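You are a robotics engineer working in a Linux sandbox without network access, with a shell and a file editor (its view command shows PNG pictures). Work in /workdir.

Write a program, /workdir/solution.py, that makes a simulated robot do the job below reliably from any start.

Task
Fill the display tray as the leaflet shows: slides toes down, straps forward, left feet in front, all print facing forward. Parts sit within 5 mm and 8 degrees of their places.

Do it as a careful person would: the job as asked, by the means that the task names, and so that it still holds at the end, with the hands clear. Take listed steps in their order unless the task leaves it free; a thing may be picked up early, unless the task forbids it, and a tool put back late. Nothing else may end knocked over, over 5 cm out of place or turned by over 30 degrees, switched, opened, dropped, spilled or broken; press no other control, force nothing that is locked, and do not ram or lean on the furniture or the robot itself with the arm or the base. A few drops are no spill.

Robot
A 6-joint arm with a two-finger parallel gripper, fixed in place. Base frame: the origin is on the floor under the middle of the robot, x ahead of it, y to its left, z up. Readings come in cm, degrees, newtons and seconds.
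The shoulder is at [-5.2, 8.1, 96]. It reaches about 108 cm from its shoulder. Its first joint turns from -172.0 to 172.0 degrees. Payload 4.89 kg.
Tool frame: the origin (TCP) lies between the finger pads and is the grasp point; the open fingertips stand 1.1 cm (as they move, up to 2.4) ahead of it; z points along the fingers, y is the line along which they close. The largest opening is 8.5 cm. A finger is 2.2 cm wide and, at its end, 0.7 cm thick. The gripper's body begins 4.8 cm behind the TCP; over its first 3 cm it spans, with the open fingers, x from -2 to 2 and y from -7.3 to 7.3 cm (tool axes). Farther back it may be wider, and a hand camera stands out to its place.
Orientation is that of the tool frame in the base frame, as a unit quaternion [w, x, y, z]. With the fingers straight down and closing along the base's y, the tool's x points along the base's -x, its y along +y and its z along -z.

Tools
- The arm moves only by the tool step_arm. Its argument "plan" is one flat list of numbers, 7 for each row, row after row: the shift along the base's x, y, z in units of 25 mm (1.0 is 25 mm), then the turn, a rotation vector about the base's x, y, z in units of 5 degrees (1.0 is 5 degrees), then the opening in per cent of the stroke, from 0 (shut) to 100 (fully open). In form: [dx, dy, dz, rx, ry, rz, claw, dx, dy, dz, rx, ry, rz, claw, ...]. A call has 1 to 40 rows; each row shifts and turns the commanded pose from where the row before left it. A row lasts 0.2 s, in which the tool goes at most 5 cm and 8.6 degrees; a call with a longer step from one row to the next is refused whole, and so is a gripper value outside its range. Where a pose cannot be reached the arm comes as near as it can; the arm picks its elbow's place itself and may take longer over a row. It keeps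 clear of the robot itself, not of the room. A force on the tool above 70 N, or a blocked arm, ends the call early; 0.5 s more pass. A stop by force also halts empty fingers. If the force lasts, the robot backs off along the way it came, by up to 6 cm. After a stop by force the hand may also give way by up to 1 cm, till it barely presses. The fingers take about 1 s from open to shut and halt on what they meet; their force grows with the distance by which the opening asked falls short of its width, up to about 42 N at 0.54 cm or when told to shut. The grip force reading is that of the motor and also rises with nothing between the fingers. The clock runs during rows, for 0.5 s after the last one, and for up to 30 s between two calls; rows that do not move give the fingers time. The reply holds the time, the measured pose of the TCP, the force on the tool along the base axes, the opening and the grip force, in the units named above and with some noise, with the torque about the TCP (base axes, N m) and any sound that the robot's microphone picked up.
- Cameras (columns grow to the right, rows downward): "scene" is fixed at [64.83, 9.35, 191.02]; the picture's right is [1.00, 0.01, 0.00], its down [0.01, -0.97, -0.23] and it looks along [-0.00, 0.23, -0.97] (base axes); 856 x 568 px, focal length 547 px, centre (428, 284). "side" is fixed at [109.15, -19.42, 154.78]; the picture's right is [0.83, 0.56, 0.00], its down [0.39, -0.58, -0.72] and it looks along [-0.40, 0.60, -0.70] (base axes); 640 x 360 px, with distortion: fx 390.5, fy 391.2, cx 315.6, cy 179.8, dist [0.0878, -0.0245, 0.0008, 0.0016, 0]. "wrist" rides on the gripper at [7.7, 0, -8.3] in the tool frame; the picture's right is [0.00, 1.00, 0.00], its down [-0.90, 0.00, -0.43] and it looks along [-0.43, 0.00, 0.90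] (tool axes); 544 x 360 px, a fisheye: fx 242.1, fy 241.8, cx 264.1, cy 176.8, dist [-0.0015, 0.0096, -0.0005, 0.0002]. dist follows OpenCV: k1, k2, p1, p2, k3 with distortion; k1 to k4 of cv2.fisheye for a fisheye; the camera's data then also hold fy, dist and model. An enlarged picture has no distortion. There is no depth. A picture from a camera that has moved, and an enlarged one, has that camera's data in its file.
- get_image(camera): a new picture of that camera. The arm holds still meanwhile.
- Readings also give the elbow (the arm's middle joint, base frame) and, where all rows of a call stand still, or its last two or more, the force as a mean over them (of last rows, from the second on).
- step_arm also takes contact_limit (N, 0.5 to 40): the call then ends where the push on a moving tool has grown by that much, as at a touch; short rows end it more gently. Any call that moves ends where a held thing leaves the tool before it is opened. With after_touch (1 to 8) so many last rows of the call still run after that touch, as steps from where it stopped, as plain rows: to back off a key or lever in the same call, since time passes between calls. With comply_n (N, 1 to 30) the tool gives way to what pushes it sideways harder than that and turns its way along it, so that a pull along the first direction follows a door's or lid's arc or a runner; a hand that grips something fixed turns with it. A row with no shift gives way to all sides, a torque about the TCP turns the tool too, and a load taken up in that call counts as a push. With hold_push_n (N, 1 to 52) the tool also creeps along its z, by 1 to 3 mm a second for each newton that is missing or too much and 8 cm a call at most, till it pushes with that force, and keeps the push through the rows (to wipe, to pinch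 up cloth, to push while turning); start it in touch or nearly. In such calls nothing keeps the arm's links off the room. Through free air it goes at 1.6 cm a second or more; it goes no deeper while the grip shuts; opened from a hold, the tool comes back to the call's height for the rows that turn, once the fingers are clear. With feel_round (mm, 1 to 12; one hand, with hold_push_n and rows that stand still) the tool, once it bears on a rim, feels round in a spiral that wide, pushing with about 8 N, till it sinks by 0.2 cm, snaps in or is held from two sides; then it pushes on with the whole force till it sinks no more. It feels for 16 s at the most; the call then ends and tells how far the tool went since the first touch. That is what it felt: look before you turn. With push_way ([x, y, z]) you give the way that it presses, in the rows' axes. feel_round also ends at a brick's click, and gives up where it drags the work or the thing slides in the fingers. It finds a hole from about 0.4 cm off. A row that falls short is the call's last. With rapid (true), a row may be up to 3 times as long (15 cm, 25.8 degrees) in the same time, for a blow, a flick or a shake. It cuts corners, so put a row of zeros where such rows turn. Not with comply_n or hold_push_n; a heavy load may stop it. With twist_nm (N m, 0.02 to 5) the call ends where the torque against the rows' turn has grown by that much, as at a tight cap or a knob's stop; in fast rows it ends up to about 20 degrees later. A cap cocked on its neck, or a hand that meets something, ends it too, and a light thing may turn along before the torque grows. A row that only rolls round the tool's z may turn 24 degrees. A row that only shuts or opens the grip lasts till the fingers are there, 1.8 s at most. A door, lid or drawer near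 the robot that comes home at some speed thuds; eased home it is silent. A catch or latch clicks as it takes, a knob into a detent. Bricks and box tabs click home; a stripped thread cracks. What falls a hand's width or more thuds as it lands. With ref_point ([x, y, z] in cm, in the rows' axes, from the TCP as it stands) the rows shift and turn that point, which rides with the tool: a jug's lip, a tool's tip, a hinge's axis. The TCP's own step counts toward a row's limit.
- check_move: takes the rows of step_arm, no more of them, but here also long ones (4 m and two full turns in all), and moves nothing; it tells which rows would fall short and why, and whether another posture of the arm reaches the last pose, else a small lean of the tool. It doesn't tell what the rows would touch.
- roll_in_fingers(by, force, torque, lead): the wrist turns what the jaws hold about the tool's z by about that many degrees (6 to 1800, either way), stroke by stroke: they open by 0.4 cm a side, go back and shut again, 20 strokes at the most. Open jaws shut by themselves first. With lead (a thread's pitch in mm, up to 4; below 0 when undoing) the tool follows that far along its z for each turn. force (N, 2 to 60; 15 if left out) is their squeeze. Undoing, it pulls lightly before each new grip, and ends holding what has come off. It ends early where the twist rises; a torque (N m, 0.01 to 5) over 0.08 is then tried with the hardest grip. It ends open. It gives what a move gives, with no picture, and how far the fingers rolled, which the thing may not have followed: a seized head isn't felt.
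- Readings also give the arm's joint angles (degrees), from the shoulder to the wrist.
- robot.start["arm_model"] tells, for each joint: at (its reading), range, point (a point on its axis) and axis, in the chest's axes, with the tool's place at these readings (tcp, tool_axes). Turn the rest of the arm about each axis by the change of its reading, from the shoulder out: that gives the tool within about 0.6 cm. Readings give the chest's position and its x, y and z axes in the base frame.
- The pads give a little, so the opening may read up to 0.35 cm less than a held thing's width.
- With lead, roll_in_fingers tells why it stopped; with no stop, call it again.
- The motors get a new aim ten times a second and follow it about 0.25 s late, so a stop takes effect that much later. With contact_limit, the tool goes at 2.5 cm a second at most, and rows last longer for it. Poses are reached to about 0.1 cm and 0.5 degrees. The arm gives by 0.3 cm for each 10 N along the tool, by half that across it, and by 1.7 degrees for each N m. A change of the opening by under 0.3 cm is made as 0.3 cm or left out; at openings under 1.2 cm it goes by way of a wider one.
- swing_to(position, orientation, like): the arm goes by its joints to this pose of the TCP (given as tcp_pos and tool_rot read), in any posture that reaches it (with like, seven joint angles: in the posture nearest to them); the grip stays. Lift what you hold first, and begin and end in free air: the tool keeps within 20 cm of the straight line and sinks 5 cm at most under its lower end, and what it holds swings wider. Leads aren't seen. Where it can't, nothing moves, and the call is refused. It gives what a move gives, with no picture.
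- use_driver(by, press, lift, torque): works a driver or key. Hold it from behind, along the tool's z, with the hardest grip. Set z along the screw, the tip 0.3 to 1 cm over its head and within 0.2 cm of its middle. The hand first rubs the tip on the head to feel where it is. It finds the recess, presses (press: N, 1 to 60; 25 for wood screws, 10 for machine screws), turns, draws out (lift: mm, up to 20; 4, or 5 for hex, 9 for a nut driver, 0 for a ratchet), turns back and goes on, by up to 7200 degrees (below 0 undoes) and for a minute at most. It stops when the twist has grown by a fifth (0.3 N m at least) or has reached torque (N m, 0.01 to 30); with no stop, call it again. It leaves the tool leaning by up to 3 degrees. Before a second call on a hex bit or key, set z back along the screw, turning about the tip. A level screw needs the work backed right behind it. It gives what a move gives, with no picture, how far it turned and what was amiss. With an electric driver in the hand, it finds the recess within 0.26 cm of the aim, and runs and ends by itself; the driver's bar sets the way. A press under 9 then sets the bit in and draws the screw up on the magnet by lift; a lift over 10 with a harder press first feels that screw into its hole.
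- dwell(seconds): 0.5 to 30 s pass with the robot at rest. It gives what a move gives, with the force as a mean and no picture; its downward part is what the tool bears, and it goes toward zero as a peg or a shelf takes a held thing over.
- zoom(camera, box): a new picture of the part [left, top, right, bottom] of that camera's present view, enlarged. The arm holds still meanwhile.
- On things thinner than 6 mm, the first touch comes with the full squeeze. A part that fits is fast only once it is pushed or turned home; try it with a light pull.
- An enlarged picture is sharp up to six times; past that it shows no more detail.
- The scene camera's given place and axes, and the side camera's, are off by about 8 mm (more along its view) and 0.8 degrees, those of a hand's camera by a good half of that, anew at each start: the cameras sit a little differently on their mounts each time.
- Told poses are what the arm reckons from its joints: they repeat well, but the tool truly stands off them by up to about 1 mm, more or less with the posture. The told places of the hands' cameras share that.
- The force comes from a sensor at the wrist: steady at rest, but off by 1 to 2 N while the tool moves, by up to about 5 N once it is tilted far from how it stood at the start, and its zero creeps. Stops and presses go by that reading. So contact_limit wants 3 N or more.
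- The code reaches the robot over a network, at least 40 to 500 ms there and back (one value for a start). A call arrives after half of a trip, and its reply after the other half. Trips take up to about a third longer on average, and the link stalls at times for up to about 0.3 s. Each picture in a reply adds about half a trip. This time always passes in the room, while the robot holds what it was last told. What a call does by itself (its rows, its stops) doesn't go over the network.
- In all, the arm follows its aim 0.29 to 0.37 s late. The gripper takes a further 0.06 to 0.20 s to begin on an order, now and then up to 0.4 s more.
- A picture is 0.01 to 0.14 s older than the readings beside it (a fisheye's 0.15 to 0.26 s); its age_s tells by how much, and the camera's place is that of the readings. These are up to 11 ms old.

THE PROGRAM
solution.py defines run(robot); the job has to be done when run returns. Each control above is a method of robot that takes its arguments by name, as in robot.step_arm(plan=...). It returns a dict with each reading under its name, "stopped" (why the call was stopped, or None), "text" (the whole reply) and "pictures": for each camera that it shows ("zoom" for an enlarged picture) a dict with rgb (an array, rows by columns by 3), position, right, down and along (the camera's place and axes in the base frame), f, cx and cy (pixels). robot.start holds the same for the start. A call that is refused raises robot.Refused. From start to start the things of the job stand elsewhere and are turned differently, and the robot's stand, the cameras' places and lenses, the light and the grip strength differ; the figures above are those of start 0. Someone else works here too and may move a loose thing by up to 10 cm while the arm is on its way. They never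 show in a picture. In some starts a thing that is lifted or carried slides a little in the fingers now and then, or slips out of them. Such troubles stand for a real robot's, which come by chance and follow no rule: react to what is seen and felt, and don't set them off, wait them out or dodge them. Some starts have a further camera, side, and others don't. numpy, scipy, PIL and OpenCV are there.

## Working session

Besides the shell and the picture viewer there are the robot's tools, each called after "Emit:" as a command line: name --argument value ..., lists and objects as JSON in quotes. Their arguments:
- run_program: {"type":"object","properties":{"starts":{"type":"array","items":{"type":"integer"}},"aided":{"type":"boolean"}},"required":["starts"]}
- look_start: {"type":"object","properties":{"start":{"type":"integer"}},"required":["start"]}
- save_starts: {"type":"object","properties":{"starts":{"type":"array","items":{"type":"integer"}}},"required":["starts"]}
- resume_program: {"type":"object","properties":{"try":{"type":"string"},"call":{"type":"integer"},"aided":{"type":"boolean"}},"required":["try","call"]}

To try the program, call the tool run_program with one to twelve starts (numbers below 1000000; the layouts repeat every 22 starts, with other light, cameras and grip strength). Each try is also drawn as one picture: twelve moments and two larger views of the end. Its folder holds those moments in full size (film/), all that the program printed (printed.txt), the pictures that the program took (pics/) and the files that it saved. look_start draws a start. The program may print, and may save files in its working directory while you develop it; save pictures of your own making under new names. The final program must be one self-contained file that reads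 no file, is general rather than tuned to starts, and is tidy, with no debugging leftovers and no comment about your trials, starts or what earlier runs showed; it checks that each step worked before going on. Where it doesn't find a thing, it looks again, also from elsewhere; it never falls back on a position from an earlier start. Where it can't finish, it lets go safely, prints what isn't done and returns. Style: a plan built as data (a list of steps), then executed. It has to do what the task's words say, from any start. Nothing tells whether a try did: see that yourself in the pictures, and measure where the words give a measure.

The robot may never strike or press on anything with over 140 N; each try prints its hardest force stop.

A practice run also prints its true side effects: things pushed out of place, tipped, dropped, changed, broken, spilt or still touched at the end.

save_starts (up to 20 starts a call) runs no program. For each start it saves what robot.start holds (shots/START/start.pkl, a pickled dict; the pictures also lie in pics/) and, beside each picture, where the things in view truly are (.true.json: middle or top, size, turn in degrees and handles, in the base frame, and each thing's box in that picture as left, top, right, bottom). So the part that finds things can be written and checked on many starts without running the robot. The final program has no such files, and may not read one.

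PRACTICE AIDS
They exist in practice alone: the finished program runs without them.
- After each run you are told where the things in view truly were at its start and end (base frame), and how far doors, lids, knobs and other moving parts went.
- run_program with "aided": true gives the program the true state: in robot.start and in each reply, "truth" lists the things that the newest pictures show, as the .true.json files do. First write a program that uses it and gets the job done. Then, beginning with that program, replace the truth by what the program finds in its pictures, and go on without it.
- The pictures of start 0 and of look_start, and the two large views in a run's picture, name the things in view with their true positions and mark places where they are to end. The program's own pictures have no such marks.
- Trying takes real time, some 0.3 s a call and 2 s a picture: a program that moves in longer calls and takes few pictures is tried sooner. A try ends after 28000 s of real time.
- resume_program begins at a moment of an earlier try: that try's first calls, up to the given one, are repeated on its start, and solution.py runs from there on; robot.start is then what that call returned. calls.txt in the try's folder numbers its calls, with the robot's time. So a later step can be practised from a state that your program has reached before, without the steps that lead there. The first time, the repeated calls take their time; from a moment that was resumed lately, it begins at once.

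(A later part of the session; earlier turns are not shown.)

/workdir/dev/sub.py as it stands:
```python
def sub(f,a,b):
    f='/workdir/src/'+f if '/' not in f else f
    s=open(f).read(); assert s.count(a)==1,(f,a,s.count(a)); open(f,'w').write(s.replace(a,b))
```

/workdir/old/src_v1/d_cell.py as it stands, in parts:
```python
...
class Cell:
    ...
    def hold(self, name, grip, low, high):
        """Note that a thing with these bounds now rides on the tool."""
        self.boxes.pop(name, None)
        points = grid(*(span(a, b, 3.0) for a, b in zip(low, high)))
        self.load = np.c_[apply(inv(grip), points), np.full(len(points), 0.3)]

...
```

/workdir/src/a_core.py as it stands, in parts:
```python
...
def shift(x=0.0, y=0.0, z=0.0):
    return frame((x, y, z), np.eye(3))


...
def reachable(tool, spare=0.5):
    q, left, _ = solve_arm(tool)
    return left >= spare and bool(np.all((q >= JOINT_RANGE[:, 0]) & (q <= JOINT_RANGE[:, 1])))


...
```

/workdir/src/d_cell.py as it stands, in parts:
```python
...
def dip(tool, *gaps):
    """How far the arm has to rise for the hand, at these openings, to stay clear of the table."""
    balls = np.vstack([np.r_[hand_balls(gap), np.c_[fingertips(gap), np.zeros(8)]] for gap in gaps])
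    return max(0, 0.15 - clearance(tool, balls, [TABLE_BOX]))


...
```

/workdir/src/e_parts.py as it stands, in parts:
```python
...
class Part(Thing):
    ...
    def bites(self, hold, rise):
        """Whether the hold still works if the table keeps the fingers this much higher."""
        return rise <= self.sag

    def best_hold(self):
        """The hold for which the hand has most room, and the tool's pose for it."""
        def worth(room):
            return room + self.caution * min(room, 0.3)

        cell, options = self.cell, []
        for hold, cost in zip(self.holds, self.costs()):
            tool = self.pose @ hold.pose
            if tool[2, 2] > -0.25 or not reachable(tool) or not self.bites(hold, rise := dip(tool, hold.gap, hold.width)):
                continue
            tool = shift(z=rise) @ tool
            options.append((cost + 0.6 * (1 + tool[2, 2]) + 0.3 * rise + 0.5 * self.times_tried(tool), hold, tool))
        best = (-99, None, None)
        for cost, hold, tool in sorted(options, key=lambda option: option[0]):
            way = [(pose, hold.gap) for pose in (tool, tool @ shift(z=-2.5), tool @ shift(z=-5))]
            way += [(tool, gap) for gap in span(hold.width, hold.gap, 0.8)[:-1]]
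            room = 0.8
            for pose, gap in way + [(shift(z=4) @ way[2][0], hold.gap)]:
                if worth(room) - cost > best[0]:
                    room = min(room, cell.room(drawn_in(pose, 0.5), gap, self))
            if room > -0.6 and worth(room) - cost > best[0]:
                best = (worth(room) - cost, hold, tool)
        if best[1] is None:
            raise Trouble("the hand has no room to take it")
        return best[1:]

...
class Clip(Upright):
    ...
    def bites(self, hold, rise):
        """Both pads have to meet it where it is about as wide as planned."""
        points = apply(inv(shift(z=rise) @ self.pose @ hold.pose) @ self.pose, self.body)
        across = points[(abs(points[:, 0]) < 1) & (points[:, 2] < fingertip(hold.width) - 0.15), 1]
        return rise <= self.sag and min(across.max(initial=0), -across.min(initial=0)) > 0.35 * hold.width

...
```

```bash
cd /workdir && cat src/e_parts.py
```

```text
# ---------------------------------------------------------------------------------------- the tray

def yaw_of(pose):
    return bearing(pose[:3, 0])


def on_table(pose):
    return shift(*at(pose)[:2], TABLE) @ turn(Z, yaw_of(pose))


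def face_grip(x, depth, flip=0, lean=0, tilt=0):
    """The tool's pose on an upright flat thing, with the pads on its faces, depth under its top.

    The tool leans within the thing's plane, and tilts out of it.
    """
    tool = shift(x, 0, -depth) @ DOWN @ turn(Z, flip) @ shift(z=-fingertip(0.3))
    return about((x, 0, 0.9 - depth), turn(Y, lean) @ turn(X, tilt)) @ tool


def hook_grip(x, depth, flip, lean, tilt):
    """A tilted grip and its opening: one fingertip comes down on the card's face, and the other passes its edge."""
    sine, cosine = abs(np.sin(np.radians(tilt))), np.cos(np.radians(tilt))
    bite, extra = depth / cosine**0.75, max(0, abs(tilt) - 35) / 22
    gap = 1.7 + (bite - 0.5) * sine + extra
    tip = shift(0, -np.sign(tilt) * extra / 2, 0.3 * sine - bite / 2 * cosine)
    tool = tip @ DOWN @ turn(Z, flip) @ shift(z=-fingertip(gap))
    return shift(x, 0, -bite / 2) @ turn(Y, lean) @ turn(X, tilt) @ tool, gap


def tipped(pose, pivot, grip, spare=0.5):
    """The pose of an upright thing, tipped forward about a point as far as the arm's reach asks."""
    poses = [pose @ about(pivot, turn(X, angle)) for angle in range(40)]
    return next((pose for pose in poses if solve_arm(pose @ grip)[1] >= spare), poses[-1])


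class Tray(Thing):
    def __init__(self, cell):
        super().__init__(cell, *TRAY_WALLS)

    def look(self, azimuth, pitch, distance, radius, roll=0.0, spot=(0, 0, RIM)):
        return self.cell.look(apply(self.pose, spot), yaw_of(self.pose) + 90 + azimuth, pitch, distance, radius, roll)

    def sight(self, view):
        """Take the tray's rough pose from a wide view. Returns whether it shows there."""
        view.camera.balance([view])
        middle = at(view.pose) + view.pose[:3, 2] * (TABLE - at(view.pose)[2]) / view.pose[2, 2]
        (score, pose), = scan([view], TRAY_PATTERN, middle, 55, bearing(outward(middle)) + np.arange(-180, 0, 4), 0.6)
        self.locate(pose)
        return score > 0.4

    def calibrate(self):
        """Learn from several views of the tray how the hand's camera is mounted. Returns the views if they fit."""
        camera = self.cell.wrist
        views = [self.look(azimuth, pitch, distance, 20, roll) for azimuth, pitch, distance, roll in
                 ((0, 35, 36, 0), (0, 5, 32, 0), (0, 12, 32, -80), (-70, 35, 32, 0), (70, 35, 32, 0))]
        camera.balance(views)
        (_, pose), = scan(views, TRAY_PATTERN, at(self.pose), 12, yaw_of(self.pose) + np.arange(-20, 21, 2), 0.3)
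        error = np.zeros(6)

        def placing(values, view):
            return inv(view.told @ nudge(error + values[6:])) @ pose @ nudge(values)

        for cues, reaches in ((tray_outline, (1.5, 1, 0.6, 0.4, 0.3)), (tray_rim, (0.25, 0.2, 0.15, 0.1, 0.1, 0.1))):
            numbers, share = adjust(views, cues, placing, ON_TABLE + (0.5, 0.5, 0.9, 0.6, 0.6, 0.6), reaches)
            pose, error = pose @ nudge(numbers), error + numbers[6:]
        self.locate(pose)
        if share > 0.45:
            camera.error = error
            return views

    def track(self, *views):
        """Bring the pose up to date. Returns False if the tray is not about where it was."""
        riders = [thing for thing in self.cell.things if thing.base in (self, self.cell.arm)]
        boxes = [box for thing in riders for box in thing.boxes(self.pose)]
        rough = fit(views, unhidden(tray_outline, boxes), self.pose, (0.5, 0.5, 0, 0, 0, 2), (0.8, 0.5, 0.3))[0]
        pose, share = max((fit(views, unhidden(tray_rim, boxes), start, (0.2, 0.2, 0, 0, 0, 1), (0.25, 0.15, 0.1, 0.1))
                           for start in (self.pose, rough)), key=share_of)
        if share > 0.3:
            self.locate(pose)
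        return share > 0.3

    def find(self):
        """Look where the tray was last seen, then round that place from other sides."""
        if self.track(self.look(0, 5, 30, 19)):
            return
        last = self.pose
        for azimuth in (0, 40, -40):
            views = [self.look(azimuth, pitch, 44, 30) for pitch in (5, 35)]
            for _, pose in scan(views, TRAY_PATTERN, at(last), 22, yaw_of(last) + np.arange(-46, 47, 2), 0.3, 2):
                self.locate(fit(views, tray_outline, pose, ON_TABLE, (1.5, 1, 0.6))[0])
                if self.track(self.look(0, 5, 30, 19)):
                    return
                self.locate(last)
        raise Trouble("the tray is not to be found")

    def views(self, angles, distance, radius, spot=(0, 0, RIM)):
        """Views of a spot of the tray, with the tray's pose brought up to date."""
        for _ in range(2):
            views = [self.look(*pair, distance, radius, spot=spot) for pair in angles]
            if self.track(*views):
                break
            self.find()
        return views

    def drag(self, way):
        """Take the tray by its front wall and slide it over the table."""
        cell, wall = self.cell, shift(0, WALL / 2 - TRAY_Y, RIM) @ face_grip(0, 2.2)
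        cell.travel(shift(z=5) @ self.pose @ wall, 2.4)
        if not self.track(cell.snap(apply(self.pose, (0, 0, RIM)), 25)) or cell.lower(self.pose @ wall) > 0.5:
            raise Trouble("the fingers did not get onto the tray's wall")
        cell.arm.grip(0)
        cell.go(straight(cell.arm.pose, shift(*way) @ cell.arm.pose, 0.4))
        self.locate(shift(*way) @ self.pose)
        cell.arm.grip(2.4)
        cell.rise(6)
        self.find()


# --------------------------------------------------------------------------------------- the parts

SLANTS = [(0, np.eye(4))] + [(angle, turn(axis, angle)) for angle in (25, -25, 50, -50, 65, -65) for axis in (X, Y)]


@dataclass(eq=False)
class Hold:
    """A way to take a part: the tool's pose in the part's frame, the opening, and the part's width there."""
    pose: np.ndarray
    gap: float
    width: float = 0.3
    cost: float = 0.0


class Part(Thing):
    """A thing that is found, taken, put on its seat and looked at there.

    One that has fallen, or is not found where it should be, is astray: it is sought in any pose,
    and picked up by whichever of its holds the hand has room for.
    """

    stages = ()                                  # paths of (height over the seat, aim behind it), each after a look
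    aims = ((0, 0), (0, 0), (-0.1, 0), (0.1, 0))  # further behind and aside, try by try
    pace = 0.5                                   # of each row on these paths
    release = 1.5                                # by how much the fingers open there
    ends = (-1, 0.5)                             # between which heights over its end the last path has to stop
    tolerance = (0.45, 0.45, 0.5, 7, 7, 7)       # along and about its own axes
    least_share = 0.33                           # of its edges, that has to show on the seat
    lyings = (np.eye(4),)                        # how it may be laid on the table, the best way first
    caution = 0                                  # how much more the last bit of room round the fingers counts
    firmness = 6                                 # N with which the fingers may push aside what is close beside it
    sag = 1.2                                    # how much higher than planned the table may keep the fingers

    def __init__(self, cell, name, seat, *bounds):
        super().__init__(cell, *bounds)
        self.name, self.tray, self.seat = name, cell.tray, seat
        self.middle = (self.bounds.min((0, 1)) + self.bounds.max((0, 1))) / 2
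        self.home = self.hold = None             # where it stood when it was taken, and by which hold
        self.ready = False                       # whether it can go to its seat as it is held
        self.tare = 0.0                          # what the wrist felt before it took the part
        self.cramped = False                     # whether it had better wait till other parts have left the table
        self.astray = self.done = False
        self.tried = []                          # tool poses that it was sought with in vain, or picked up with astray

    @property
    def grip(self):
        return inv(self.local)

    @property
    def target(self):
        return self.tray.pose @ self.seat

    def locate(self, pose, base=None, astray=False):
        super().locate(pose, base)
        self.astray = astray

    def ease(self):
        return 0.0

    def advance(self):
        """Take the next step toward the seat. Returns whether the part sits well."""
        if self.astray:
            self.rescue()
        elif self.base is None:
            self.take()
        elif self.base is not self.tray and self.ready:
            self.put()
        elif self.base is not self.tray:
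            self.set_down()
        elif not self.sits() and not self.astray:
            self.mend()
        return self.done

    def find(self):
        """Look where the part was last seen, then wider and from other sides."""
        if self.pose is not None and self.examine(self.pose):
            return
        for views in self.cell.lookouts(self):
            if any(self.examine(pose) for pose in self.candidates(views)):
                return
        self.astray = self.pose is not None
        raise Trouble("it is not to be found")

    def in_sight(self, cues, pose):
        """The cues, without what other things hide of the part at this pose."""
        return unhidden(cues, self.cell.obstacles(self, seen_from=pose))

    def approach(self, tool, gap):
        """Come in along the fingers, gently."""
        arm, start = self.cell.arm, drawn_in(tool @ shift(z=-5), 0.5)
        self.cell.travel(start, gap)
        self.tare = arm.load()
        arm.follow(straight(start, tool, 0.5), touch=self.firmness)
        if norm(at(arm.pose) - at(tool)) > 0.6:
            arm.follow(straight(arm.pose, start, 1.0))
            raise Trouble("the fingers met something on their way to it")

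    def seize(self, hold, ready):
        self.hold, self.ready, self.cramped = hold, ready, False
        self.locate(self.pose, self.cell.arm)
        self.cell.arm.grip(0)

    def goal(self, height, behind=0.0, aside=0.0):
        """The tool's pose that has the held part this far over and behind its seat, and along its own x."""
        return shift(*(height * Z + behind * self.tray.pose[:3, 1])) @ self.target @ shift(aside) @ self.grip

    @property
    def entry(self):
        return self.goal(*self.stages[0][0])

    def bring(self):
        self.cell.travel(drawn_in(self.entry, 0.5))

    def put(self):
        """Lower the part to its seat. Where it catches, lift it, look again and aim a little differently."""
        self.bring()
        for aim in self.aims:
            if all(self.feed(stage, *aim) for stage in self.stages):
                return self.let_go(self.target, self.tray)
            self.back_out()
        self.ready = False
        raise Trouble("it catches on its way in")

    def back_out(self):
        self.cell.rise(max(0, (at(self.entry) - at(self.cell.arm.pose))[2]), 1.0)

    def feed(self, stage, further, aside):
        self.align()
        start, *path = (self.goal(height, behind + further, aside) for height, behind in stage)
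        self.cell.arm.settle(start)
        low, high = self.ends if stage is self.stages[-1] else Part.ends
        return low < self.cell.lower(*path, step=self.pace) < high

    def let_go(self, pose, base=None):
        self.cell.arm.grip(self.hold.width + self.release)
        self.locate(pose, base)
        self.cell.rise(6.5)

    def judge(self, views):
        """Measure the part on its seat, and note whether it sits well. Returns its pose and the share that shows."""
        pose, share = self.measure(views)
        error = inv(self.target) @ pose
        self.done = share > self.least_share and all(abs(np.r_[at(error), rotation_vector(error)]) < self.tolerance)
        return pose, share

    def sits(self):
        """Look at the part on its seat, and tell whether it sits well."""
        spot = np.maximum(at(self.seat), (-99, -99, RIM))
        pose, share = self.judge(self.tray.views(self.checks, 28, 18, spot))
        if self.done or share > (0.7 if self.astray else self.least_share):
            self.locate(pose, self.tray)
        else:
            self.locate(self.pose, astray=True)
        return self.done

    def seize_seated(self):
        hold = max(self.mendings, key=lambda hold: reachable(self.pose @ hold.pose, 0))
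        self.approach(self.pose @ hold.pose, hold.gap)
        self.seize(hold, True)

    def mend(self):
        """Lift out a part that is only nearly seated, to put it in again."""
        self.seize_seated()
        self.cell.rise(self.stages[0][0][0], 1.0)

    def rescue(self):
        """See whether the part has fallen onto its seat or back to where it stood. If not, seek it and pick it up."""
        def near(pose):
            return pose is not None and norm((at(pose) - at(self.pose))[:2]) < 8

        if near(self.target):
            self.sits()
        if not self.astray or near(self.home) and self.examine(self.home):
            return
        self.tray.find()
        self.hunt()
        if self.lies_well():
            return
        hold, tool = self.best_hold()
        self.tried.append(tool)
        self.approach(tool, hold.gap)
        self.pick_up(hold)

    def pick_up(self, hold):
        self.seize(hold, False)
        if self.cell.arm.width > hold.width + 0.6:
            self.put_back(self.cell.arm.pose)
        self.cell.rise(4, 0.5)

    def put_back(self, tool):
        self.cell.lower(tool, limit=8)
        self.open_and_leave(self.pose)
        self.astray = True
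        raise Trouble("the fingers caught something else with it")

    def lies_well(self):
        return False

    def hunt(self):
        """Find the part round the place where it was lost, however it lies."""
        cell, size = self.cell, norm(self.bounds.max((0, 1)) - self.middle)
        seeds = [shift(z=-share * self.height_at(self.pose)) @ self.pose for share in (0, 0.4, 0.8, 1.2)]
        spot = np.r_[apply(self.pose, self.middle)[:2], TABLE + 5]
        flips = [about(self.middle, turn(*flip)) for flip in ((X, 0), (X, 180), (Y, 180), (Z, 180), (Y, 90), (Y, -90))]
        boxes = cell.obstacles(self)
        decoys = [box for part in cell.parts.values() if part is not self and part.pose is not None
                  and self.colour and part.colour == self.colour for box in part.boxes()] + cell.leaflet.boxes()
        for azimuths, distance, radius in (((-100, -45, 0, 45, 100), 40, 24), ((-70, 0, 20, 70), 48, 40)):
            wide = cell.look_about(spot, azimuths, 40, distance, radius)
            for rough in Hunt(self.appearance, wide, boxes, decoys).best(seeds, 2):
                views = cell.look_about(apply(rough, self.middle), (80, 10, 0, -80), 42, 20 + size, 3 + 1.2 * size)
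< truncated lines 332-596 >
... + DIVIDER_HEIGHT), holder,
                         card_ring(half, DIVIDER_HEIGHT, 0), slots)
        self.cues, self.seated_cues = divider_cues(half), divider_cues(half, 2)

    def examine(self, pose):
        views = [self.cell.look(at(pose) - Z, yaw_of(pose) + azimuth, *rest) for azimuth, *rest in self.looks]
        (_, pose), = scan(views, divider_pattern(self.half), at(pose), 1.6, yaw_of(pose) + span(-4, 4, 0.5), 0.07)
        pose = pose @ shift(z=STAND + self.height)
        pose, share = fit(views, self.in_sight(self.cues, pose), pose, (1, 1, 0, 0, 0, 3), (0.5, 0.3, 0.2, 0.12, 0.12))
        if share > 0.6:
            self.stand(pose)
        return share > 0.6

    def held_cues(self, eye):
        return [("hues", outline([corners((-self.half, -0.15, -self.height), (self.half, 0.15, 0))], eye))]

    def feed(self, stage, *aim):
        if stage is self.stages[0]:
            self.square()
        return super().feed(stage, *aim)

    def square(self):
        """Press the lower edge onto a corner of the tray, to set right a card that has turned in the fingers."""
        self.align()
        tool = self.tray.pose @ self.squaring @ shift(z=RIM + self.height) @ self.grip
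        self.cell.travel(drawn_in(shift(z=2.8) @ tool, 0.5))
        press = straight(self.cell.arm.pose, shift(z=-0.65) @ tool, self.pace)
        self.cell.arm.follow(press + 4 * press[-1:] + press[::-3], touch=20)
        self.bring()

    def back_out(self):
        """A card that is wedged takes the tray with it."""
        tool = self.cell.arm.pose
        super().back_out()
        if not self.tray.track(self.cell.snap(at(self.pose) - self.height * Z, 30)):
            self.put_back(tool)


class LongDivider(Divider):
    looks = ((90, 40, 27, 17), (90, 0, 27, 17))
    pinch = (3.4, 2.5)
    usual = Hold(face_grip(*pinch), 2.5)
    stages = ([(11.4, 0), (6.6, 0)], [(6.6, 0), (-0.1, 0)])
    squaring = shift(3.05, -2.1) @ turn(Z, 20)
    tolerance = (0.45, 0.45, 0.5, 5, 1.5, 1.5)

    def __init__(self, cell, name, stand):
        super().__init__(cell, name, shift(0, DIVIDER_Y), stand, LONG, LONG_SLOTS)

    def rescue(self):
        """Nothing keeps this card plumb in the tray, so it is put in anew even if it has fallen onto its seat."""
        super().rescue()
        if self.done:
            self.done = False
            self.mend()

    def footings(self):
        """While the slides fill the table, the card is best stood across the top of its holder."""
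        top = self.holder.pose @ shift(z=HOLDER_HEIGHT)
        return [top @ turn(Z, flip + angle) for angle in (10, -10, 20, -20) for flip in (0, 180)] + super().footings()

    def candidates(self, views):
        found = scan(views, divider_pattern(LONG), at(self.tray.pose), 35, np.arange(180), 0.14, 3)
        return [pose @ turn(Z, 0 if pose[:3, 1] @ outward(at(pose)) > 0 else 180) @ shift(z=STAND + self.height)
                for _, pose in found]


class ShortDivider(Divider):
    looks = ((-80, 35, 24, 11), (0, 5, 22, 11))
    pinch = (-2.5, 2.2)
    usual = Hold(face_grip(*pinch), 1.8)
    stages = ([(11.4, 0), (-0.1, 0)],)

    def __init__(self, cell, name, column, rack):
        super().__init__(cell, name, shift(column * COLUMN, DIVIDER_Y) @ turn(Z, 90), rack, SHORT, SHORT_SLOTS)
        self.in_rack = shift(0, -column * RACK_PITCH, STAND + DIVIDER_HEIGHT)
        self.squaring = shift(10.6 * (column or 1), -2.95) @ turn(Z, 90 - 45 * (column or 1))

    def racked(self):
        return [part for part in self.cell.parts.values()
                if isinstance(part, ShortDivider) and part.base is None and (part is self or not part.astray)]

    def candidates(self, views):
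        pattern = divider_pattern(SHORT, [at(part.in_rack)[1] for part in self.racked()])
        yaws = yaw_of(self.tray.pose) + np.arange(-10, 150, 2)
        return [pose @ self.in_rack for _, pose in scan(views, pattern, at(self.tray.pose), 60, yaws, 0.14, 3)]

    def stand(self, pose):
        self.holder.locate(pose @ inv(self.in_rack))
        for part in self.racked():
            part.locate(self.holder.pose @ part.in_rack)


class Header(Card):
    symmetric, colour, pinch = False, "red", (0, 2.8)
    usual = Hold(face_grip(*pinch), 4.0)
    cues = seated_cues = held_cues = staticmethod(header_cues)
    tolerance = (0.45, 0.7, 0.45, 5, 3, 3)
    stages = ([(8, -0.4), (2.3, -0.4)], [(5.0, 0.12), (-0.7, 0.12)])
    aims, ends = ((0, 0), (-0.15, 0), (0.15, 0), (0, 0.25), (0, -0.25)), (0.15, 3.5)

    def __init__(self, cell, name, stand):
        super().__init__(cell, name, shift(0, SLOT_Y, SLOT_FLOOR + HEADER_HEIGHT), stand,
                         card_ring(HEADER, HEADER_HEIGHT, 1.3), [], HEADER_FRONT)

    def candidates(self, views):
        found = scan(views, HEADER_PATTERN, at(self.tray.pose), 40, yaw_of(self.tray.pose) + np.arange(-70, 70, 2), 0.3)
        return [pose @ shift(z=STAND + self.height) for _, pose in found]

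    def examine(self, pose):
        views = [self.cell.look(at(pose) - 5 * Z, yaw_of(pose) + azimuth, pitch, 34, 19)
                 for azimuth, pitch in ((75, 50), (110, 25))]
        (_, pose), = scan(views, HEADER_PATTERN, at(pose), 3, yaw_of(pose) + span(-6, 6, 1), 0.2)
        pose = pose @ shift(z=STAND + self.height)
        pose, share = fit(views, self.in_sight(self.cues, pose), pose, (1, 1, 0.1, 2, 0, 4),
                          (1, 0.7, 0.5, 0.3, 0.2, 0.12))
        if share > 0.55:
            self.stand(pose)
        return share > 0.55

    def reached(self, foot, spare=0.5):
        """The tool's pose that has the card's lower edge at foot, with the card tipped as far as the reach asks."""
        return tipped(foot @ shift(z=self.height), -self.height * Z, self.grip, spare) @ self.grip

    def goal(self, *aim):
        return self.reached(super().goal(*aim) @ self.local @ shift(z=-self.height))

    def feed(self, stage, *aim):
        """The card first touches the wall in front of its slot. That shows how far it has slid in the fingers."""
        fed = super().feed(stage, *aim)
        if stage is self.stages[-1]:
            return fed
        slid = at(inv(self.target) @ self.pose)[2] - (RIM - SLOT_FLOOR)
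        if touched := not fed and slid < 2.3:
            self.local = self.local @ shift(z=-slid)
        return touched

    def back_out(self):
        self.bring()

    def bring(self):
        """Lift the card and come in from behind, over the back wall."""
        end = self.target @ shift(0, 0.2, 8.8 - self.height)
        foot = self.pose @ shift(z=-self.height)
        beside, behind, _ = apply(inv(end), at(foot))
        if behind < -2 or abs(beside) > 25:
            foot = end @ shift(0, 4, 2)
            self.cell.travel(self.reached(foot, 0.8))
        start = shift(z=at(foot)[2] - TABLE) @ on_table(foot)
        above = shift(z=max(0, at(end)[2] - at(start)[2])) @ start
        self.cell.go([self.reached(foot, 0.8) for foot in straight(start, above, 1.5) + straight(above, end, 1.5, 3)])


# --------------------------------------------------------------------------------------- the clips

def cross_hold(place, width, tilt, flip):
    """The fingers close along the x of a place, and reach a little past it. The tool is tilted about that line."""
    return Hold(place @ turn(X, tilt) @ DOWN @ turn(Z, 90 + flip) @ shift(z=0.6 - fingertip(width)), width + 1.4, width)


class Rail(Thing):
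    """The clips sit in a row on its blade, with the star at the right end."""

    def __init__(self, cell):
        super().__init__(cell, ((-14, -2, 0), (14, 2, 1)), ((-14, -0.4, 0), (14, 0.4, CLIP_ON_RAIL)))

    def inspect(self, side):
        """Look at the rail. Returns the view, the clips' rough poses by colour, and the rail's pose through them."""
        pitch, roll = (45, 0) if side == FRONT else (25, 180)
        view = self.cell.look(at(self.pose) + 3 * Z, yaw_of(self.pose) + 90 * side, pitch, 26, 19, roll)

        def seen(colour):
            yaws = yaw_of(self.pose) + span(-24, 24, 6)
            found = scan([view], clip_pattern(colour, side), at(self.pose), 16, yaws, 0.15, 3)
            return [pose for score, pose in found if score > 0.6]

        found = {"red": pose for pose in seen("red")[:1]}
        end, longest = found.get("red", self.pose @ shift(2 * RAIL_PITCH)), 8 * X
        for colour in COLUMNS:
            for pose in seen(colour):
                way = -apply(inv(end), at(pose))
                if colour not in found and 0.5 < way[0] / RAIL_PITCH < 4.5 and abs(way[1]) < 0.6 + 0.15 * way[0]:
                    found[colour], longest = pose, max(longest, way, key=norm)
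        return view, found, end @ turn(Z, bearing(longest)) @ shift(-2 * RAIL_PITCH)


class Clip(Upright):
    usual = Hold(face_grip(0, 0.75), 2.4, 0.7)
    mendings = [cross_hold(shift(z=0.55 - CLIP_BLOCK), 2 * CLIP_HALF, 0, flip) for flip in (0, 180)]
    # Where, and how wide, it is taken when it lies astray. It can go to its seat from the first place only.
    places = [(shift(z=-0.7), 2 * CLIP_HALF), (shift(z=-2), 2 * CLIP_HALF), (shift(z=-1.5) @ turn(Z, 90), 0.7)]
    places += [(shift(x, 0, -1.5) @ turn(Y, 90), 3) for x in (-0.7, 0.7)]
    stages = ([(3.4, -0.3), (2.15, -0.3), (2.15, 0.12), (1.3, 0.12)],)
    checks, ends, release, firmness = ((0, 50),), (-1, 0.3), 0.6, 12
    play, tolerance = (0.04, 0.2, 0.6, 0, 6, 1), (0.36, 0.45, 0.35, 7, 7, 7)
    lyings, footprint = (turn(X, -90), turn(Y, 180) @ turn(X, -90)), (10, 10)

    def __init__(self, cell, name, colour, seat, rail):
        self.body = np.vstack([np.linspace(part[:, None], part, 9).reshape(-1, 3) for part in clip_parts(colour)])
        super().__init__(cell, name, seat @ shift(z=CLIP_BLOCK), rail, (self.body.min(0), self.body.max(0)))
        self.colour, self.appearance = colour, clip_appearance(colour)
        self.cues = self.loose_cues = clip_cues(colour)

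    def candidates(self, views):
        yaws = yaw_of(self.tray.pose) + np.arange(-90, 90, 10)
        (_, star), = scan(views, clip_pattern("red"), at(self.tray.pose), 45, yaws, 0.2)
        self.holder.locate(star @ shift(-2 * RAIL_PITCH))
        return [star @ shift(z=CLIP_ON_RAIL)]

    def stand(self, pose):
        self.locate(pose)

    def examine(self, _):
        """Look for the clip on the rail. Glare may hide its colour from one side."""
        return any(self.examine_from(side) for side in (FRONT, BACK))

    def examine_from(self, side):
        view, found, rail = self.holder.inspect(side)
        if not self.astray:
            self.holder.locate(rail)
        if (pose := found.get(self.colour)) is None:
            return False
        views = [view, self.cell.look(at(pose) + 4 * Z, yaw_of(pose) + 180, 2, 18, 6)]
        (_, pose), = scan(views, clip_pattern(self.colour, side), at(pose), 1.5, yaw_of(pose) + span(-9, 9, 3), 0.1)
        pose, share = fit(views, self.cues, pose @ shift(z=CLIP_ON_RAIL), (1, 1, 0, 0, 0, 6),
                          (0.4, 0.3, 0.2, 0.12, 0.12))
        if share > 0.45:
            self.locate(pose)
        return share > 0.45

    def align(self):
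        """With any but the usual hold, the camera looks from the front, and can't tell how far off the wall is."""
        if self.hold is not self.usual:
            return
        close = self.cell.snap(at(self.pose) - 2 * Z, 6)
        if not self.tray.track(close, self.cell.snap(at(self.pose), 30)):
            raise Trouble("the tray has moved")
        local, share = fit([close], self.cues, self.local, self.play, (0.7, 0.4, 0.3, 0.2, 0.12, 0.08), held=True)
        self.local = local if share > 0.4 else self.local

    def measure(self, views):
        """Glare may hide the clip's own colour, so the wall's is used."""
        rough, _ = fit(views, lambda eye: [("blue", CLIP_GAP)], self.target, (0.7, 0, 0.7, 0, 4, 0), (1.4, 0.8, 0.5))
        return fit(views, lambda eye: [("hues", CLIP_GAP)], rough, (0.3, 0, 0.3, 0, 2, 0), (0.4, 0.3, 0.2, 0.12))

    def mend(self):
        """A clip that stays high stands on the strap of the slide behind it. Any other is slid along the wall."""
        if at(self.local)[2] > at(self.seat)[2] + 0.3:
            return self.cell.parts[f"{self.colour} left slide"].push_back()
        self.local[2, 3] = at(self.seat)[2]
        self.seize_seated()
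        self.cell.lower(self.goal(0), limit=8)
        self.let_go(self.target, self.tray)

    @cached_property
    def holds(self):
        """At each of its places, from all round. Those that cost nothing need no second grip."""
        holds = []
        for (k, place), tilt, flip in product(enumerate(self.places), range(0, 360, 15), (0, 180)):
            hold = cross_hold(*place, tilt, flip)
            if k == 0 and tilt <= 45 and reachable(self.target @ hold.pose, 2):
                holds.append(hold)
            elif ways := self.laid(hold.pose):
                holds.append(replace(hold, cost=0.5 + 0.02 * k + 0.4 * ways[0][0]))
        return holds

    def bites(self, hold, rise):
        """Both pads have to meet it where it is about as wide as planned."""
        points = apply(inv(shift(z=rise) @ self.pose @ hold.pose) @ self.pose, self.body)
        across = points[(abs(points[:, 0]) < 1) & (points[:, 2] < fingertip(hold.width) - 0.15), 1]
        return rise <= self.sag and min(across.max(initial=0), -across.min(initial=0)) > 0.35 * hold.width

    def suits_next_hold(self, spot):
        """Whether the hand can come at the top of the lying clip, which it may have to do from either side."""
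        tools = [spot @ turn(Z, swing) @ shift(z=1.5) @ self.lyings[0] @ cross_hold(np.eye(4), 4, 45, flip).pose
                 for swing in (-20, 20) for flip in (0, 180)]
        return all(self.cell.room(tool, 5.5) > 1 for tool in tools)

    def seize(self, hold, ready):
        super().seize(hold, ready or hold.cost == 0)

    def set_down(self):
        self.lay(self.rest())
        self.astray = True


class Star(Clip):
    """The header leans either way in its slot, so the star's long leg first pushes it to the back."""

    usual = Hold(face_grip(0, -1.4), 2.4, 0.7)
    mendings, mend = [usual], Part.mend
    places = [(shift(z=STAR_MIDDLE) @ turn(Y, angle), 2 * STAR_RADIUS) for angle in (0, 45, -45)]
    places += [(shift(z=-1.7), 2), (shift(z=STAR_MIDDLE) @ turn(Z, 90), 0.3)]
    stages = ([(3.4, -0.7), (2.15, -0.7), (2.15, 0.45), (1.0, 0.45), (-0.7, 0.15)],)
    ends, tolerance = (0.3, 1.2), (0.45, 0.7, 0.45, 8, 8, 8)

    def __init__(self, cell, name, rail):
        super().__init__(cell, name, "red", shift(STAR_X, SLOT_Y, SLOT_FLOOR + HEADER_HEIGHT), rail)

    def goal(self, *aim):
        return tipped(super().goal(*aim) @ self.local, -2.2 * Z, self.grip) @ self.grip

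    def measure(self, views):
        return fit(views, self.cues, self.target, (0.7, 0.1, 0.7, 0, 4, 0), (1.4, 0.8, 0.5, 0.3, 0.2, 0.12))
```

```bash
cd /workdir && python3 - <<'E'
exec(open('/workdir/dev/sub.py').read())
sub('e_parts.py','''            if tool[2, 2] > -0.25 or not reachable(tool) or not self.bites(hold, rise := dip(tool, hold.gap, hold.width)):
                continue
            tool = shift(z=rise) @ tool
''','''            rise = dip(tool, hold.gap, hold.width)
            if tool[2, 2] > -0.25 or not reachable(tool) or not self.bites(hold, rise):
                continue
            tool = shift(z=rise) @ tool
''')
E
awk 'length>120 {print FILENAME": "FNR": "$0}' src/*.py; sed -n 325,470p src/e_parts.py
```

```text
        boxes = cell.obstacles(self)
        decoys = [box for part in cell.parts.values() if part is not self and part.pose is not None
                  and self.colour and part.colour == self.colour for box in part.boxes()] + cell.leaflet.boxes()
        for azimuths, distance, radius in (((-100, -45, 0, 45, 100), 40, 24), ((-70, 0, 20, 70), 48, 40)):
            wide = cell.look_about(spot, azimuths, 40, distance, radius)
            for rough in Hunt(self.appearance, wide, boxes, decoys).best(seeds, 2):
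                views = cell.look_about(apply(rough, self.middle), (80, 10, 0, -80), 42, 20 + size, 3 + 1.2 * size)
                hunt = Hunt(self.appearance, views, boxes, decoys)
                poses = hunt.best([rough @ flip for flip in flips], 3)
                fits = [fit(views, self.in_sight(self.loose_cues, pose), pose, (1, 1, 1, 8, 8, 8))
                        for pose in [rough, *poses[1:]] + [poses[0] @ flip for flip in flips]]
                pose, share = max(fits, key=lambda item: item[1] + hunt.score(item[0][None])[0])
                if share > (0.45 if hunt.score(pose[None])[0] > 0.1 else 0.9):
                    return self.locate(pose, astray=True)
        raise Trouble("it is not to be found")

    def leaves_room(self, grip, gap):
        """Whether the open hand stays clear of the part itself."""
        balls = hand_balls(gap)
        return all(distance_to(apply(grip, balls[:, :3]), [(np.eye(4), *box) for box in self.bounds]) > balls[:, 3])

    def times_tried(self, tool):
        return sum(norm(at(tool) - at(other)) < 3 and tool[:3, 2] @ other[:3, 2] > 0.9 for other in self.tried)

    def costs(self):
        return [hold.cost for hold in self.holds]

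    def bites(self, hold, rise):
        """Whether the hold still works if the table keeps the fingers this much higher."""
        return rise <= self.sag

    def best_hold(self):
        """The hold for which the hand has most room, and the tool's pose for it."""
        def worth(room):
            return room + self.caution * min(room, 0.3)

        cell, options = self.cell, []
        for hold, cost in zip(self.holds, self.costs()):
            tool = self.pose @ hold.pose
            rise = dip(tool, hold.gap, hold.width)
            if tool[2, 2] > -0.25 or not reachable(tool) or not self.bites(hold, rise):
                continue
            tool = shift(z=rise) @ tool
            options.append((cost + 0.6 * (1 + tool[2, 2]) + 0.3 * rise + 0.5 * self.times_tried(tool), hold, tool))
        best = (-99, None, None)
        for cost, hold, tool in sorted(options, key=lambda option: option[0]):
            way = [(pose, hold.gap) for pose in (tool, tool @ shift(z=-2.5), tool @ shift(z=-5))]
            way += [(tool, gap) for gap in span(hold.width, hold.gap, 0.8)[:-1]]
            room = 0.8
            for pose, gap in way + [(shift(z=4) @ way[2][0], hold.gap)]:
                if worth(room) - cost > best[0]:
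                    room = min(room, cell.room(drawn_in(pose, 0.5), gap, self))
            if room > -0.6 and worth(room) - cost > best[0]:
                best = (worth(room) - cost, hold, tool)
        if best[1] is None:
            raise Trouble("the hand has no room to take it")
        return best[1:]

    def laid(self, grip):
        """The (cost, pose) of each way to lay the part down from this grip; from a slanting one it topples flat."""
        ways = [(3 * rank + abs(angle) / 70, slant @ lying @ shift(*-self.middle))
                for rank, lying in enumerate(self.lyings) for angle, slant in SLANTS]
        return [(cost, pose) for cost, pose in ways if (pose @ grip)[2, 2] < -0.3 and apply(pose @ grip, CAMERA)[2] > 3]

    def footings(self):
        return self.cell.bare_spots(self)

    def suits_next_hold(self, spot):
        return True

    def rest(self):
        """A pose on bare table in which the hand can leave the part."""
        spots = self.footings()
        spots = sorted(spots[::1 + len(spots) // 600], key=self.suits_next_hold, reverse=True)
        for (_, laid), spot in product(self.laid(self.grip), spots):
            pose = shift(z=-self.height_at(spot @ laid)) @ spot @ laid
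            rise = dip(pose @ self.grip, self.hold.gap)
            if rise < 1.5 and self.cell.room(shift(z=rise) @ pose @ self.grip, self.hold.gap) > 1.5:
                return shift(z=rise) @ pose
        raise Trouble("there is no room to lay it down")

    def lay(self, pose):
        cell = self.cell
        cell.travel(drawn_in(shift(z=4) @ pose @ self.grip, 0.5))
        cell.lower(pose @ self.grip, limit=4)
        self.open_and_leave(pose)

    def open_and_leave(self, pose):
        arm = self.cell.arm
        arm.grip(self.hold.gap)
        self.locate(pose)
        self.cell.go([drawn_in(tool, 0.5) for tool in straight(arm.pose, arm.pose @ shift(z=-6), 1.5)])


class Upright(Part):
    """A flat part that stands upright in a holder and is pinched by its faces."""

    checks = ((0, 5), (25, 45))
    play = (0.05, 0.2, 0.05, 0, 0.3, 0.5)        # how far it may seem to lie off its grip

    def __init__(self, cell, name, seat, holder, *bounds):
        super().__init__(cell, name, seat, *bounds)
        self.holder, self.half, self.height = holder, self.bounds[..., 0].max(), -self.bounds[..., 2].min()

    def take(self):
        self.find()
        cell, grip, self.home = self.cell, self.usual.pose, self.pose
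        fingers = at(grip @ shift(z=fingertip(0.3)))
        cell.travel(tipped(shift(z=4.5) @ self.pose, fingers, grip) @ grip, self.usual.gap)
        view = cell.snap(at(self.pose), 9)
        pose, share = fit([view], self.cues, self.pose, (0.1, 0.5, 0, 0, 0, 1), (0.4, 0.3, 0.2, 0.12))
        if share < 0.4:
            raise Trouble("it has moved")
        if cell.lower(tipped(pose, fingers, grip) @ grip) > 0.5:
            raise Trouble("the fingers met something over it")
        self.locate(tipped(pose, (0, -1.8, TABLE - at(pose)[2]), grip, 1.3))
        cell.go(straight(cell.arm.pose, self.pose @ grip, 0.5, 1.5))
        self.seize(self.usual, True)
        cell.go(straight(cell.arm.pose, cell.arm.pose @ shift(z=-3), 1.0))

    def seize(self, hold, ready):
        """Pads on its faces turn the part square to themselves, and bring it to the middle."""
        super().seize(hold, ready)
        if hold.width < 1:
            axis = np.cross(self.local[:3, 1] * np.sign(self.local[1, 1]), Y)
            self.local = about((0, 0, 1.5), turn(unit(axis), np.degrees(np.arcsin(norm(axis))))) @ self.local
            self.local[1, 3] = 0

    def align(self):
        """Measure the held part and the tray in one picture, so that the camera's errors cancel."""
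        view = self.cell.snap(at(self.pose) - self.height * Z, 30)
        if not self.tray.track(view):
            raise Trouble("the tray has moved")
        local, share = fit([view], self.held_cues, self.local, self.play, (0.3, 0.2, 0.12, 0.08), held=True)
        self.local = local if share > 0.4 else self.local


# --------------------------------------------------------------------------------------- the cards

class Card(Upright):
    LEANS, TILTS = (0, 25, -25, 45, -45), (0, 18, -18, 35, -35, 50, -50)
    colour, caution, sag, ends = None, 3, 0.15, (-1, 3)
    aims = ((0, 0), (0, 0.25), (0, -0.25), (-0.1, 0), (0.1, 0))

    def __init__(self, cell, name, seat, holder, ring, slots, front=None):
        half, _, bottom = ring[2]
```

```bash
cd /workdir && sed -n 470,600p src/e_parts.py; cat src/g_job.py
```

```text
        half, _, bottom = ring[2]
        super().__init__(cell, name, seat, holder, ((-half, -0.2, bottom), (half, 0.2, 0)))
        self.appearance, self.loose_cues = card_appearance(ring, slots, front), card_cues(ring, slots, bool(front))
        self.footprint, self.mendings = (2 * half + 2, 5), [self.usual]

    @property
    def least_share(self):
        """One edge of a card that has fallen flat on the tray can look like the top of a seated one."""
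        return 0.7 if self.astray else 0.47

    def stand(self, pose):
        self.locate(pose)
        self.holder.locate(on_table(pose))

    def measure(self, views):
        return fit(views, self.seated_cues, self.target, (0.5, 0.5, 0.5, 4, 4, 4))

    def rim(self, side):
        """The middle of the edge this many degrees round from the top, half its length, and the way across."""
        half, across = (self.half, self.height) if side % 180 == 0 else (self.height / 2, 2 * self.half)
        return shift(z=-self.height / 2) @ turn(Y, side) @ shift(z=across / 2), half, across

    @cached_property
    def holds(self):
        holds = []
        for side in (0, 90, -90, 180):
            rim, half, _ = self.rim(side)
            places = [(x, depth) for depth in (1.9, 1.0) for x in span(depth - half, half - depth, 2 + half / 8)]
            for (x, depth), flip, lean, tilt in product(places, (0, 180), self.LEANS, self.TILTS):
                pose, gap = hook_grip(x, depth, flip, lean, tilt)
                cost = abs(side) / 400 + abs(x) / 50 + abs(lean) / 300 + abs(tilt) / 70 + (1.9 - depth) / 3
                if self.leaves_room(rim @ pose, gap):
                    holds.append(Hold(rim @ pose, gap, cost=cost))
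        return holds

    def jam(self):
        """The card's lowest corner and, if it stands a little askew between the tray's walls, by how much."""
        corner = min(self.points(99), key=lambda point: apply(self.pose, point)[2])
        x, y, z = self.pose[2, :3]
        skew = (np.degrees(np.arctan2(x, z)) + 45) % 90 - 45
        inside = all(abs(apply(inv(self.tray.pose) @ self.pose, corner)) < (TRAY_X + 0.3, TRAY_Y, RIM))
        return corner, skew * (inside and abs(y) < 0.35 and abs(skew) < 12)

    def costs(self):
        """A jammed card is taken near its high end."""
        pull = 0.5 if self.jam()[1] else 0
        return [hold.cost - pull * at(self.pose @ hold.pose)[2] for hold in self.holds]

    def pick_up(self, hold):
        """Push a jammed card plumb before lifting it. If something else comes up with a card, put both back."""
        cell, pose, (corner, skew) = self.cell, self.pose, self.jam()
        arm, start = cell.arm, cell.arm.pose
        most = self.tare + CARD_WEIGHT * 2 * self.half * self.height + 1.3
        self.seize(hold, False)
        if skew:
            cell.lower(self.pose @ about(corner, turn(Y, skew)) @ self.grip, limit=15)
        for height in (2, 2 + max(0, self.height_at(pose) - self.height_at(self.pose))):
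            cell.rise(height, 0.5)
            if overloaded := arm.load() > most:
                break
        if overloaded or arm.width > hold.width + 0.2:
            self.put_back(start)

    def held_side(self):
        """The edge over which the fingers reach."""
        def remoteness(side):
            tool = inv(self.rim(side)[0]) @ self.grip @ shift(z=fingertip(0.3))
            return 3 * tool[2, 2] - at(tool)[2] + abs(side) / 100
        return min((0, 90, -90, 180), key=remoteness)

    def stand_down(self, stand, grips):
        """Lower the held card, posed as stand, onto a footing where the hand has room for these grips. Returns that."""
        cell, body = self.cell, apply(stand, self.points(2))
        tools, boxes = [stand @ grip for grip in (self.grip, *grips)], cell.obstacles(self.holder)
        for least, spot in product((2, 0.8), self.footings()):
            if (all(cell.room(shift(z=z) @ spot @ tool, 2.5) > least for tool in tools for z in (0, 7))
                    and distance_to(apply(spot, body), boxes).min() > 0.4):
                cell.travel(shift(z=7) @ spot @ tools[0])
                for ground in (spot, on_table(spot)):
                    if (left := cell.lower(shift(z=-0.5) @ ground @ tools[0], limit=9)) > 0.2:
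                        break
                if left > 5:
                    raise Trouble("it met something over the table")
                return ground
        raise Trouble("there is no room to stand it")

    def set_down(self):
        """Stand the card on the table and slide the loosened fingers along its edge: to the corner that is nearer
        the top or, on the top edge, to the usual hold."""
        if self.symmetric and self.local[1, 1] < 0:
            self.local = self.local @ turn(Z, 180)
        cell, side = self.cell, self.held_side()
        rim, half, across = self.rim(side)
        flip, way = 180 * (self.local[1, 1] < 0), -np.sign(side)
        x, depth = (way * (half - 1.4), 2.1) if side else self.pinch
        level, askew, final = (rim @ face_grip(x, depth, flip, *angles) for angles in ((0, 0), (0, 32), (45 * way, 0)))
        path, stand = straight(self.grip, level, 0.8, 4), shift(z=across) @ inv(rim)
        spot = self.stand_down(stand, [level, askew, final])
        cell.arm.grip(1.3)
        self.locate(spot @ stand, astray=True)
        cell.go([self.pose @ tool for tool in path])
        cell.arm.grip(2.5)
        cell.go(straight(cell.arm.pose, self.pose @ askew, 0.8, 4))
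        self.locate(spot @ shift(self.sight_standing(spot, stand)) @ stand, astray=True)
        cell.go(straight(cell.arm.pose, self.pose @ final, 0.8, 4))
        self.seize(self.usual, not side)
        cell.rise(3)

    def sight_standing(self, spot, stand):
        """How far along its lower edge the card stands from the spot. It may lean between the open fingers."""
        view = self.cell.snap(apply(self.cell.arm.pose, (4, 0, 6)), 12)
        local = inv(view.pose) @ spot

        def fitted(guess):
            numbers, share = adjust([view], self.loose_cues, lambda values, _: local @ nudge(guess + values) @ stand,
                                    (0.7, 0.4, 0, 3, 0, 3), (0.7, 0.5, 0.3, 0.2, 0.12, 0.12))
            return share, guess[0] + numbers[0]

        share, offset = max(map(fitted, grid(span(-2, 2, 0.8), [0], [0], (-4, 0, 4), [0], [0])))
        return offset if share > 0.4 else 0


class Divider(Card):
    symmetric, pace = True, 0.25
    play = (0.05, 0.2, 0.05, 0.7, 0.3, 0.7)

    def __init__(self, cell, name, seat, holder, half, slots):
        super().__init__(cell, name, seat @ shift(z=FLOOR + DIVIDER_HEIGHT), holder,
                         card_ring(half, DIVIDER_HEIGHT, 0), slots)
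        self.cues, self.seated_cues = divider_cues(half), divider_cues(half, 2)



# ----------------------------------------------------------------------------------------- the job

class Job(Cell):
    """The tray, the parts and the steps that fill it."""

    def __init__(self, robot):
        super().__init__(robot)
        self.tray = Tray(self)
        self.unknown = Thing(self, ((-130, -130, 0), (130, 130, 18)))
        self.unknown.locate(shift(z=TABLE))
        self.leaflet = Thing(self, *LEAFLET_BOUNDS)
        self.overview, self.busy_with = [], None
        long_stand, header_stand = (Thing(self, ((-10, -1.8, 0), (10, 1.8, HOLDER_HEIGHT))) for _ in range(2))
        rack = Thing(self, ((-5.6, -5.4, 0), (5.6, 5.4, HOLDER_HEIGHT)))
        rail = Rail(self)
        parts = [LongDivider(self, "long divider", long_stand), Header(self, "header", header_stand),
                 Star(self, "star", rail)]
        parts += [ShortDivider(self, f"{side} short divider", column, rack) for side, column in SHORT_SIDES.items()]
        parts += [Slide(self, f"{colour} {foot} slide", colour, foot) for colour in COLUMNS for foot in FEET]
        parts += [Clip(self, f"{colour} clip", colour, shift(x, WALL / 2 - TRAY_Y, RIM), rail)
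                  for colour, x in COLUMNS.items()]
        self.parts = {part.name: part for part in parts}
        self.plates = Thing(self, PLATES_BOUNDS)

    def find_tray(self):
        for azimuth in (None, 0, 45, 90, -45, -90):
            if azimuth is None:
                view = self.look_overhead()
            else:
                view = self.look_down(SHOULDER + 70 * heading(azimuth) - 22 * Z, 48, 40)
            if self.tray.sight(view) and self.tray.sight(self.look_down(at(self.tray.pose), 48, 40)):
                self.overview = self.tray.calibrate()
            if self.overview:
                return
        raise Trouble("the tray is not to be found")

    def look_round(self, azimuth=0, pitch=12):
        return [self.tray.look(azimuth, pitch, 46, 34, spot=(x, 0, 2)) for x in (30, 0, -30)]

    def lookouts(self, part):
        """Fresh sets of views in which to look for a part."""
        if part.pose is not None:
            yield self.look_about(at(on_table(part.pose)), (0, 10), 35, 42, 28)
        for azimuth, pitch in ((0, 12), (25, 35)):
            self.overview = self.look_round(azimuth, pitch)
            yield self.overview

    def survey(self):
        self.overview += self.look_round()
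        for name in ("header", "long divider", "middle short divider", "star"):
            self.parts[name].stand(self.parts[name].candidates(self.overview)[0])
        behind, yaws = apply(self.tray.pose, (36, 20, 0)), yaw_of(self.tray.pose) + span(-24, 24, 3)
        self.leaflet.locate(scan(self.overview, LEAFLET_PATTERN, behind, 14, yaws, 0.5)[0][1])
        (score, pose), = scan(self.overview, PLATES_PATTERN, apply(self.tray.pose, (52, -6, 0)), 10, yaws, 0.5)
        self.plates.locate(pose if score > 0.3 else None)
        self.unknown.locate(None)
        spots = [(slide, pose) for slide in (self.parts[f"{colour} left slide"] for colour in COLUMNS)
                 for pose in slide.candidates(self.overview)[:2]]
        for slide, pose in sorted(spots, key=lambda spot: -bearing(outward(at(spot[1])))):
            slide.examine(pose)
        rail = self.parts["star"].holder
        _, found, pose = rail.inspect(FRONT)
        rail.locate(pose)
        for colour in COLUMNS:
            self.parts[f"{colour} clip"].locate(found.get(colour, pose) @ shift(z=CLIP_ON_RAIL))

    def bare_spots(self, part):
        """Poses, nearest first, at which a part's footprint lies on bare table."""
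        half, step, centre = 120, 0.5, at(self.tray.pose)
        table = sum(plan_view(self.overview, name, shift(*centre), half, step)[0] for name in ("wood", *COLUMNS))
        taken = cv2.erode(cv2.blur(np.minimum(table, 1).astype(np.float32), (4, 4)), np.ones((4, 4))) < 0.55
        points = centre + step * (grid(range(2 * half + 1), range(2 * half + 1), [half])[:, [1, 0, 2]] - half)
        for box in self.obstacles(part):
            taken |= distance_to(points + 0.5 * Z, [box]).reshape(taken.shape) < 0.6
        spots, place = [], apply(part.pose, part.middle)
        for swing in range(-165, 181, 15):
            yaw = yaw_of(self.tray.pose) + swing
            shape = cv2.boxPoints(((30.5, 30.5), np.divide(part.footprint, step), yaw))
            footprint = cv2.fillConvexPoly(np.zeros((61, 61), np.uint8), np.int32(shape), 1)
            bare = cv2.dilate(taken.astype(np.uint8), footprint, borderValue=1)[::4, ::4] == 0
            spots += [(norm(point - place) + abs(swing) / 8, shift(*point) @ turn(Z, yaw))
                      for point in points.reshape(*taken.shape, 3)[::4, ::4][bare]]
        return [pose for _, pose in sorted(spots, key=lambda item: item[0])]

    def draw_tray_near(self):
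        """Slide the tray toward the robot if the header or the star could not be reached in their places."""
        tray, divider = self.tray, self.parts["long divider"]
        for _ in range(3):
            lack = 0.6 - min(solve_arm(shift(z=part.stages[-1][0][0]) @ part.target @ part.usual.pose)[1]
                             for part in (self.parts["header"], self.parts["star"]))
            if lack <= 0:
                return
            boxes, inward = self.obstacles(tray, divider, divider.holder), bearing(-outward(at(tray.pose)))
            points = apply(tray.pose, tray.points(1.5))
            ways = [(lack + 0.4) / np.cos(np.radians(a)) * heading(inward + a) for a in (0, 12, -12, 24, -24)]
            tray.drag(max(ways, key=lambda way: min(2.5, distance_to(points + way, boxes).min())))
        raise Trouble("the tray stays out of reach")

    def install(self, *names):
        """Put those of these parts in their places that aren't there yet, the easiest first."""
        while waiting := [self.parts[name] for name in names if not self.parts[name].done]:
            if self.busy_with not in waiting or self.busy_with.cramped and not self.busy_with.astray:
                self.busy_with = max(waiting, key=lambda part: part.ease())
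            if not any(self.busy_with.advance() for _ in range(12)):
                raise Trouble("it does not sit well")
            self.busy_with = None

    def review(self):
        """Look over the filled tray, and mark each part that doesn't seem to sit well as not done."""
        left, above, front, right = self.tray.views(((-90, 38), (0, 5), (0, 50), (90, 38)), 35, 21)
        for part in self.parts.values():
            if not isinstance(part, Divider):
                part.judge([left, above, right] if isinstance(part, Slide) else [above, front])

    def persist(self, action, arguments):
        """Do a step of the plan, and take it up again after each trouble. Returns the last trouble if it fails."""
        trouble = None
        for _ in range(TRIES):
            try:
                if trouble:
                    self.recover()
                return action(self, *arguments)
            except Exception as error:
                trouble = f"{self.busy_with.name}: {error}" if self.busy_with else str(error)
        return trouble

    def note_loss(self):
        """Feel whether the fingers still hold their part. If not, it is astray."""
        part = self.held
        if part:
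            with suppress(EmptyHand):
                self.arm.grip(0)
                return
            part.locate(part.pose, astray=True)
        self.arm.grip(max(self.arm.gap, min(self.arm.width + 1.5, STROKE)))

    def recover(self):
        """After a trouble: get clear, and find the tray again."""
        self.note_loss()
        self.arm.follow([drawn_in(pose) for pose in straight(self.arm.pose, shift(z=6) @ self.arm.pose, 1.5)], touch=15)
        if self.unknown.pose is None:
            self.tray.find()

    def give_up(self):
        """Set down whatever the fingers hold, on bare table if it can be, and lift the hand clear."""
        self.note_loss()
        if part := self.held:
            with suppress(Trouble):
                way = next((at(spot) - apply(part.pose, part.middle) for spot in self.bare_spots(part)), np.zeros(3))
                self.travel(drawn_in(shift(*way[:2], 4 - part.height_at(part.pose)) @ self.arm.pose))
            with suppress(Trouble):
                self.lower(shift(z=-part.height_at(part.pose)) @ self.arm.pose)
            part.locate(part.pose)
            self.arm.grip(STROKE)
        with suppress(Trouble):
            self.rise(10)


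TRIES = 9
SHORT_DIVIDERS = [f"{side} short divider" for side in SHORT_SIDES]
RIGHT_FEET = [f"{colour} right slide" for colour in COLUMNS]
LEFT_FEET = [f"{colour} left slide" for colour in COLUMNS]
CLIPS = [f"{colour} clip" for colour in COLUMNS]
PLAN = [
    ("find the tray", Job.find_tray, []),
    ("find the parts", Job.survey, []),
    ("long divider", Job.install, ["long divider"]),
    ("tray within reach", Job.draw_tray_near, []),
    ("short dividers", Job.install, SHORT_DIVIDERS),
    ("right feet in the back row", Job.install, RIGHT_FEET),
    ("left feet in the front row", Job.install, LEFT_FEET),
    ("size clips", Job.install, CLIPS),
    ("header", Job.install, ["header"]),
    ("star", Job.install, ["star"]),
    ("look over the tray", Job.review, []),
    ("put right what has shifted", Job.install, RIGHT_FEET + LEFT_FEET + CLIPS + ["header", "star"]),
]


def run(robot):
    job = Job(robot)
    for number, (_, action, arguments) in enumerate(PLAN):
        if trouble := job.persist(action, arguments):
            job.give_up()
            print(f"Stopped ({trouble}). Not done: {', '.join(step[0] for step in PLAN[number:])}.")
            return
    print("The tray is filled.")
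```

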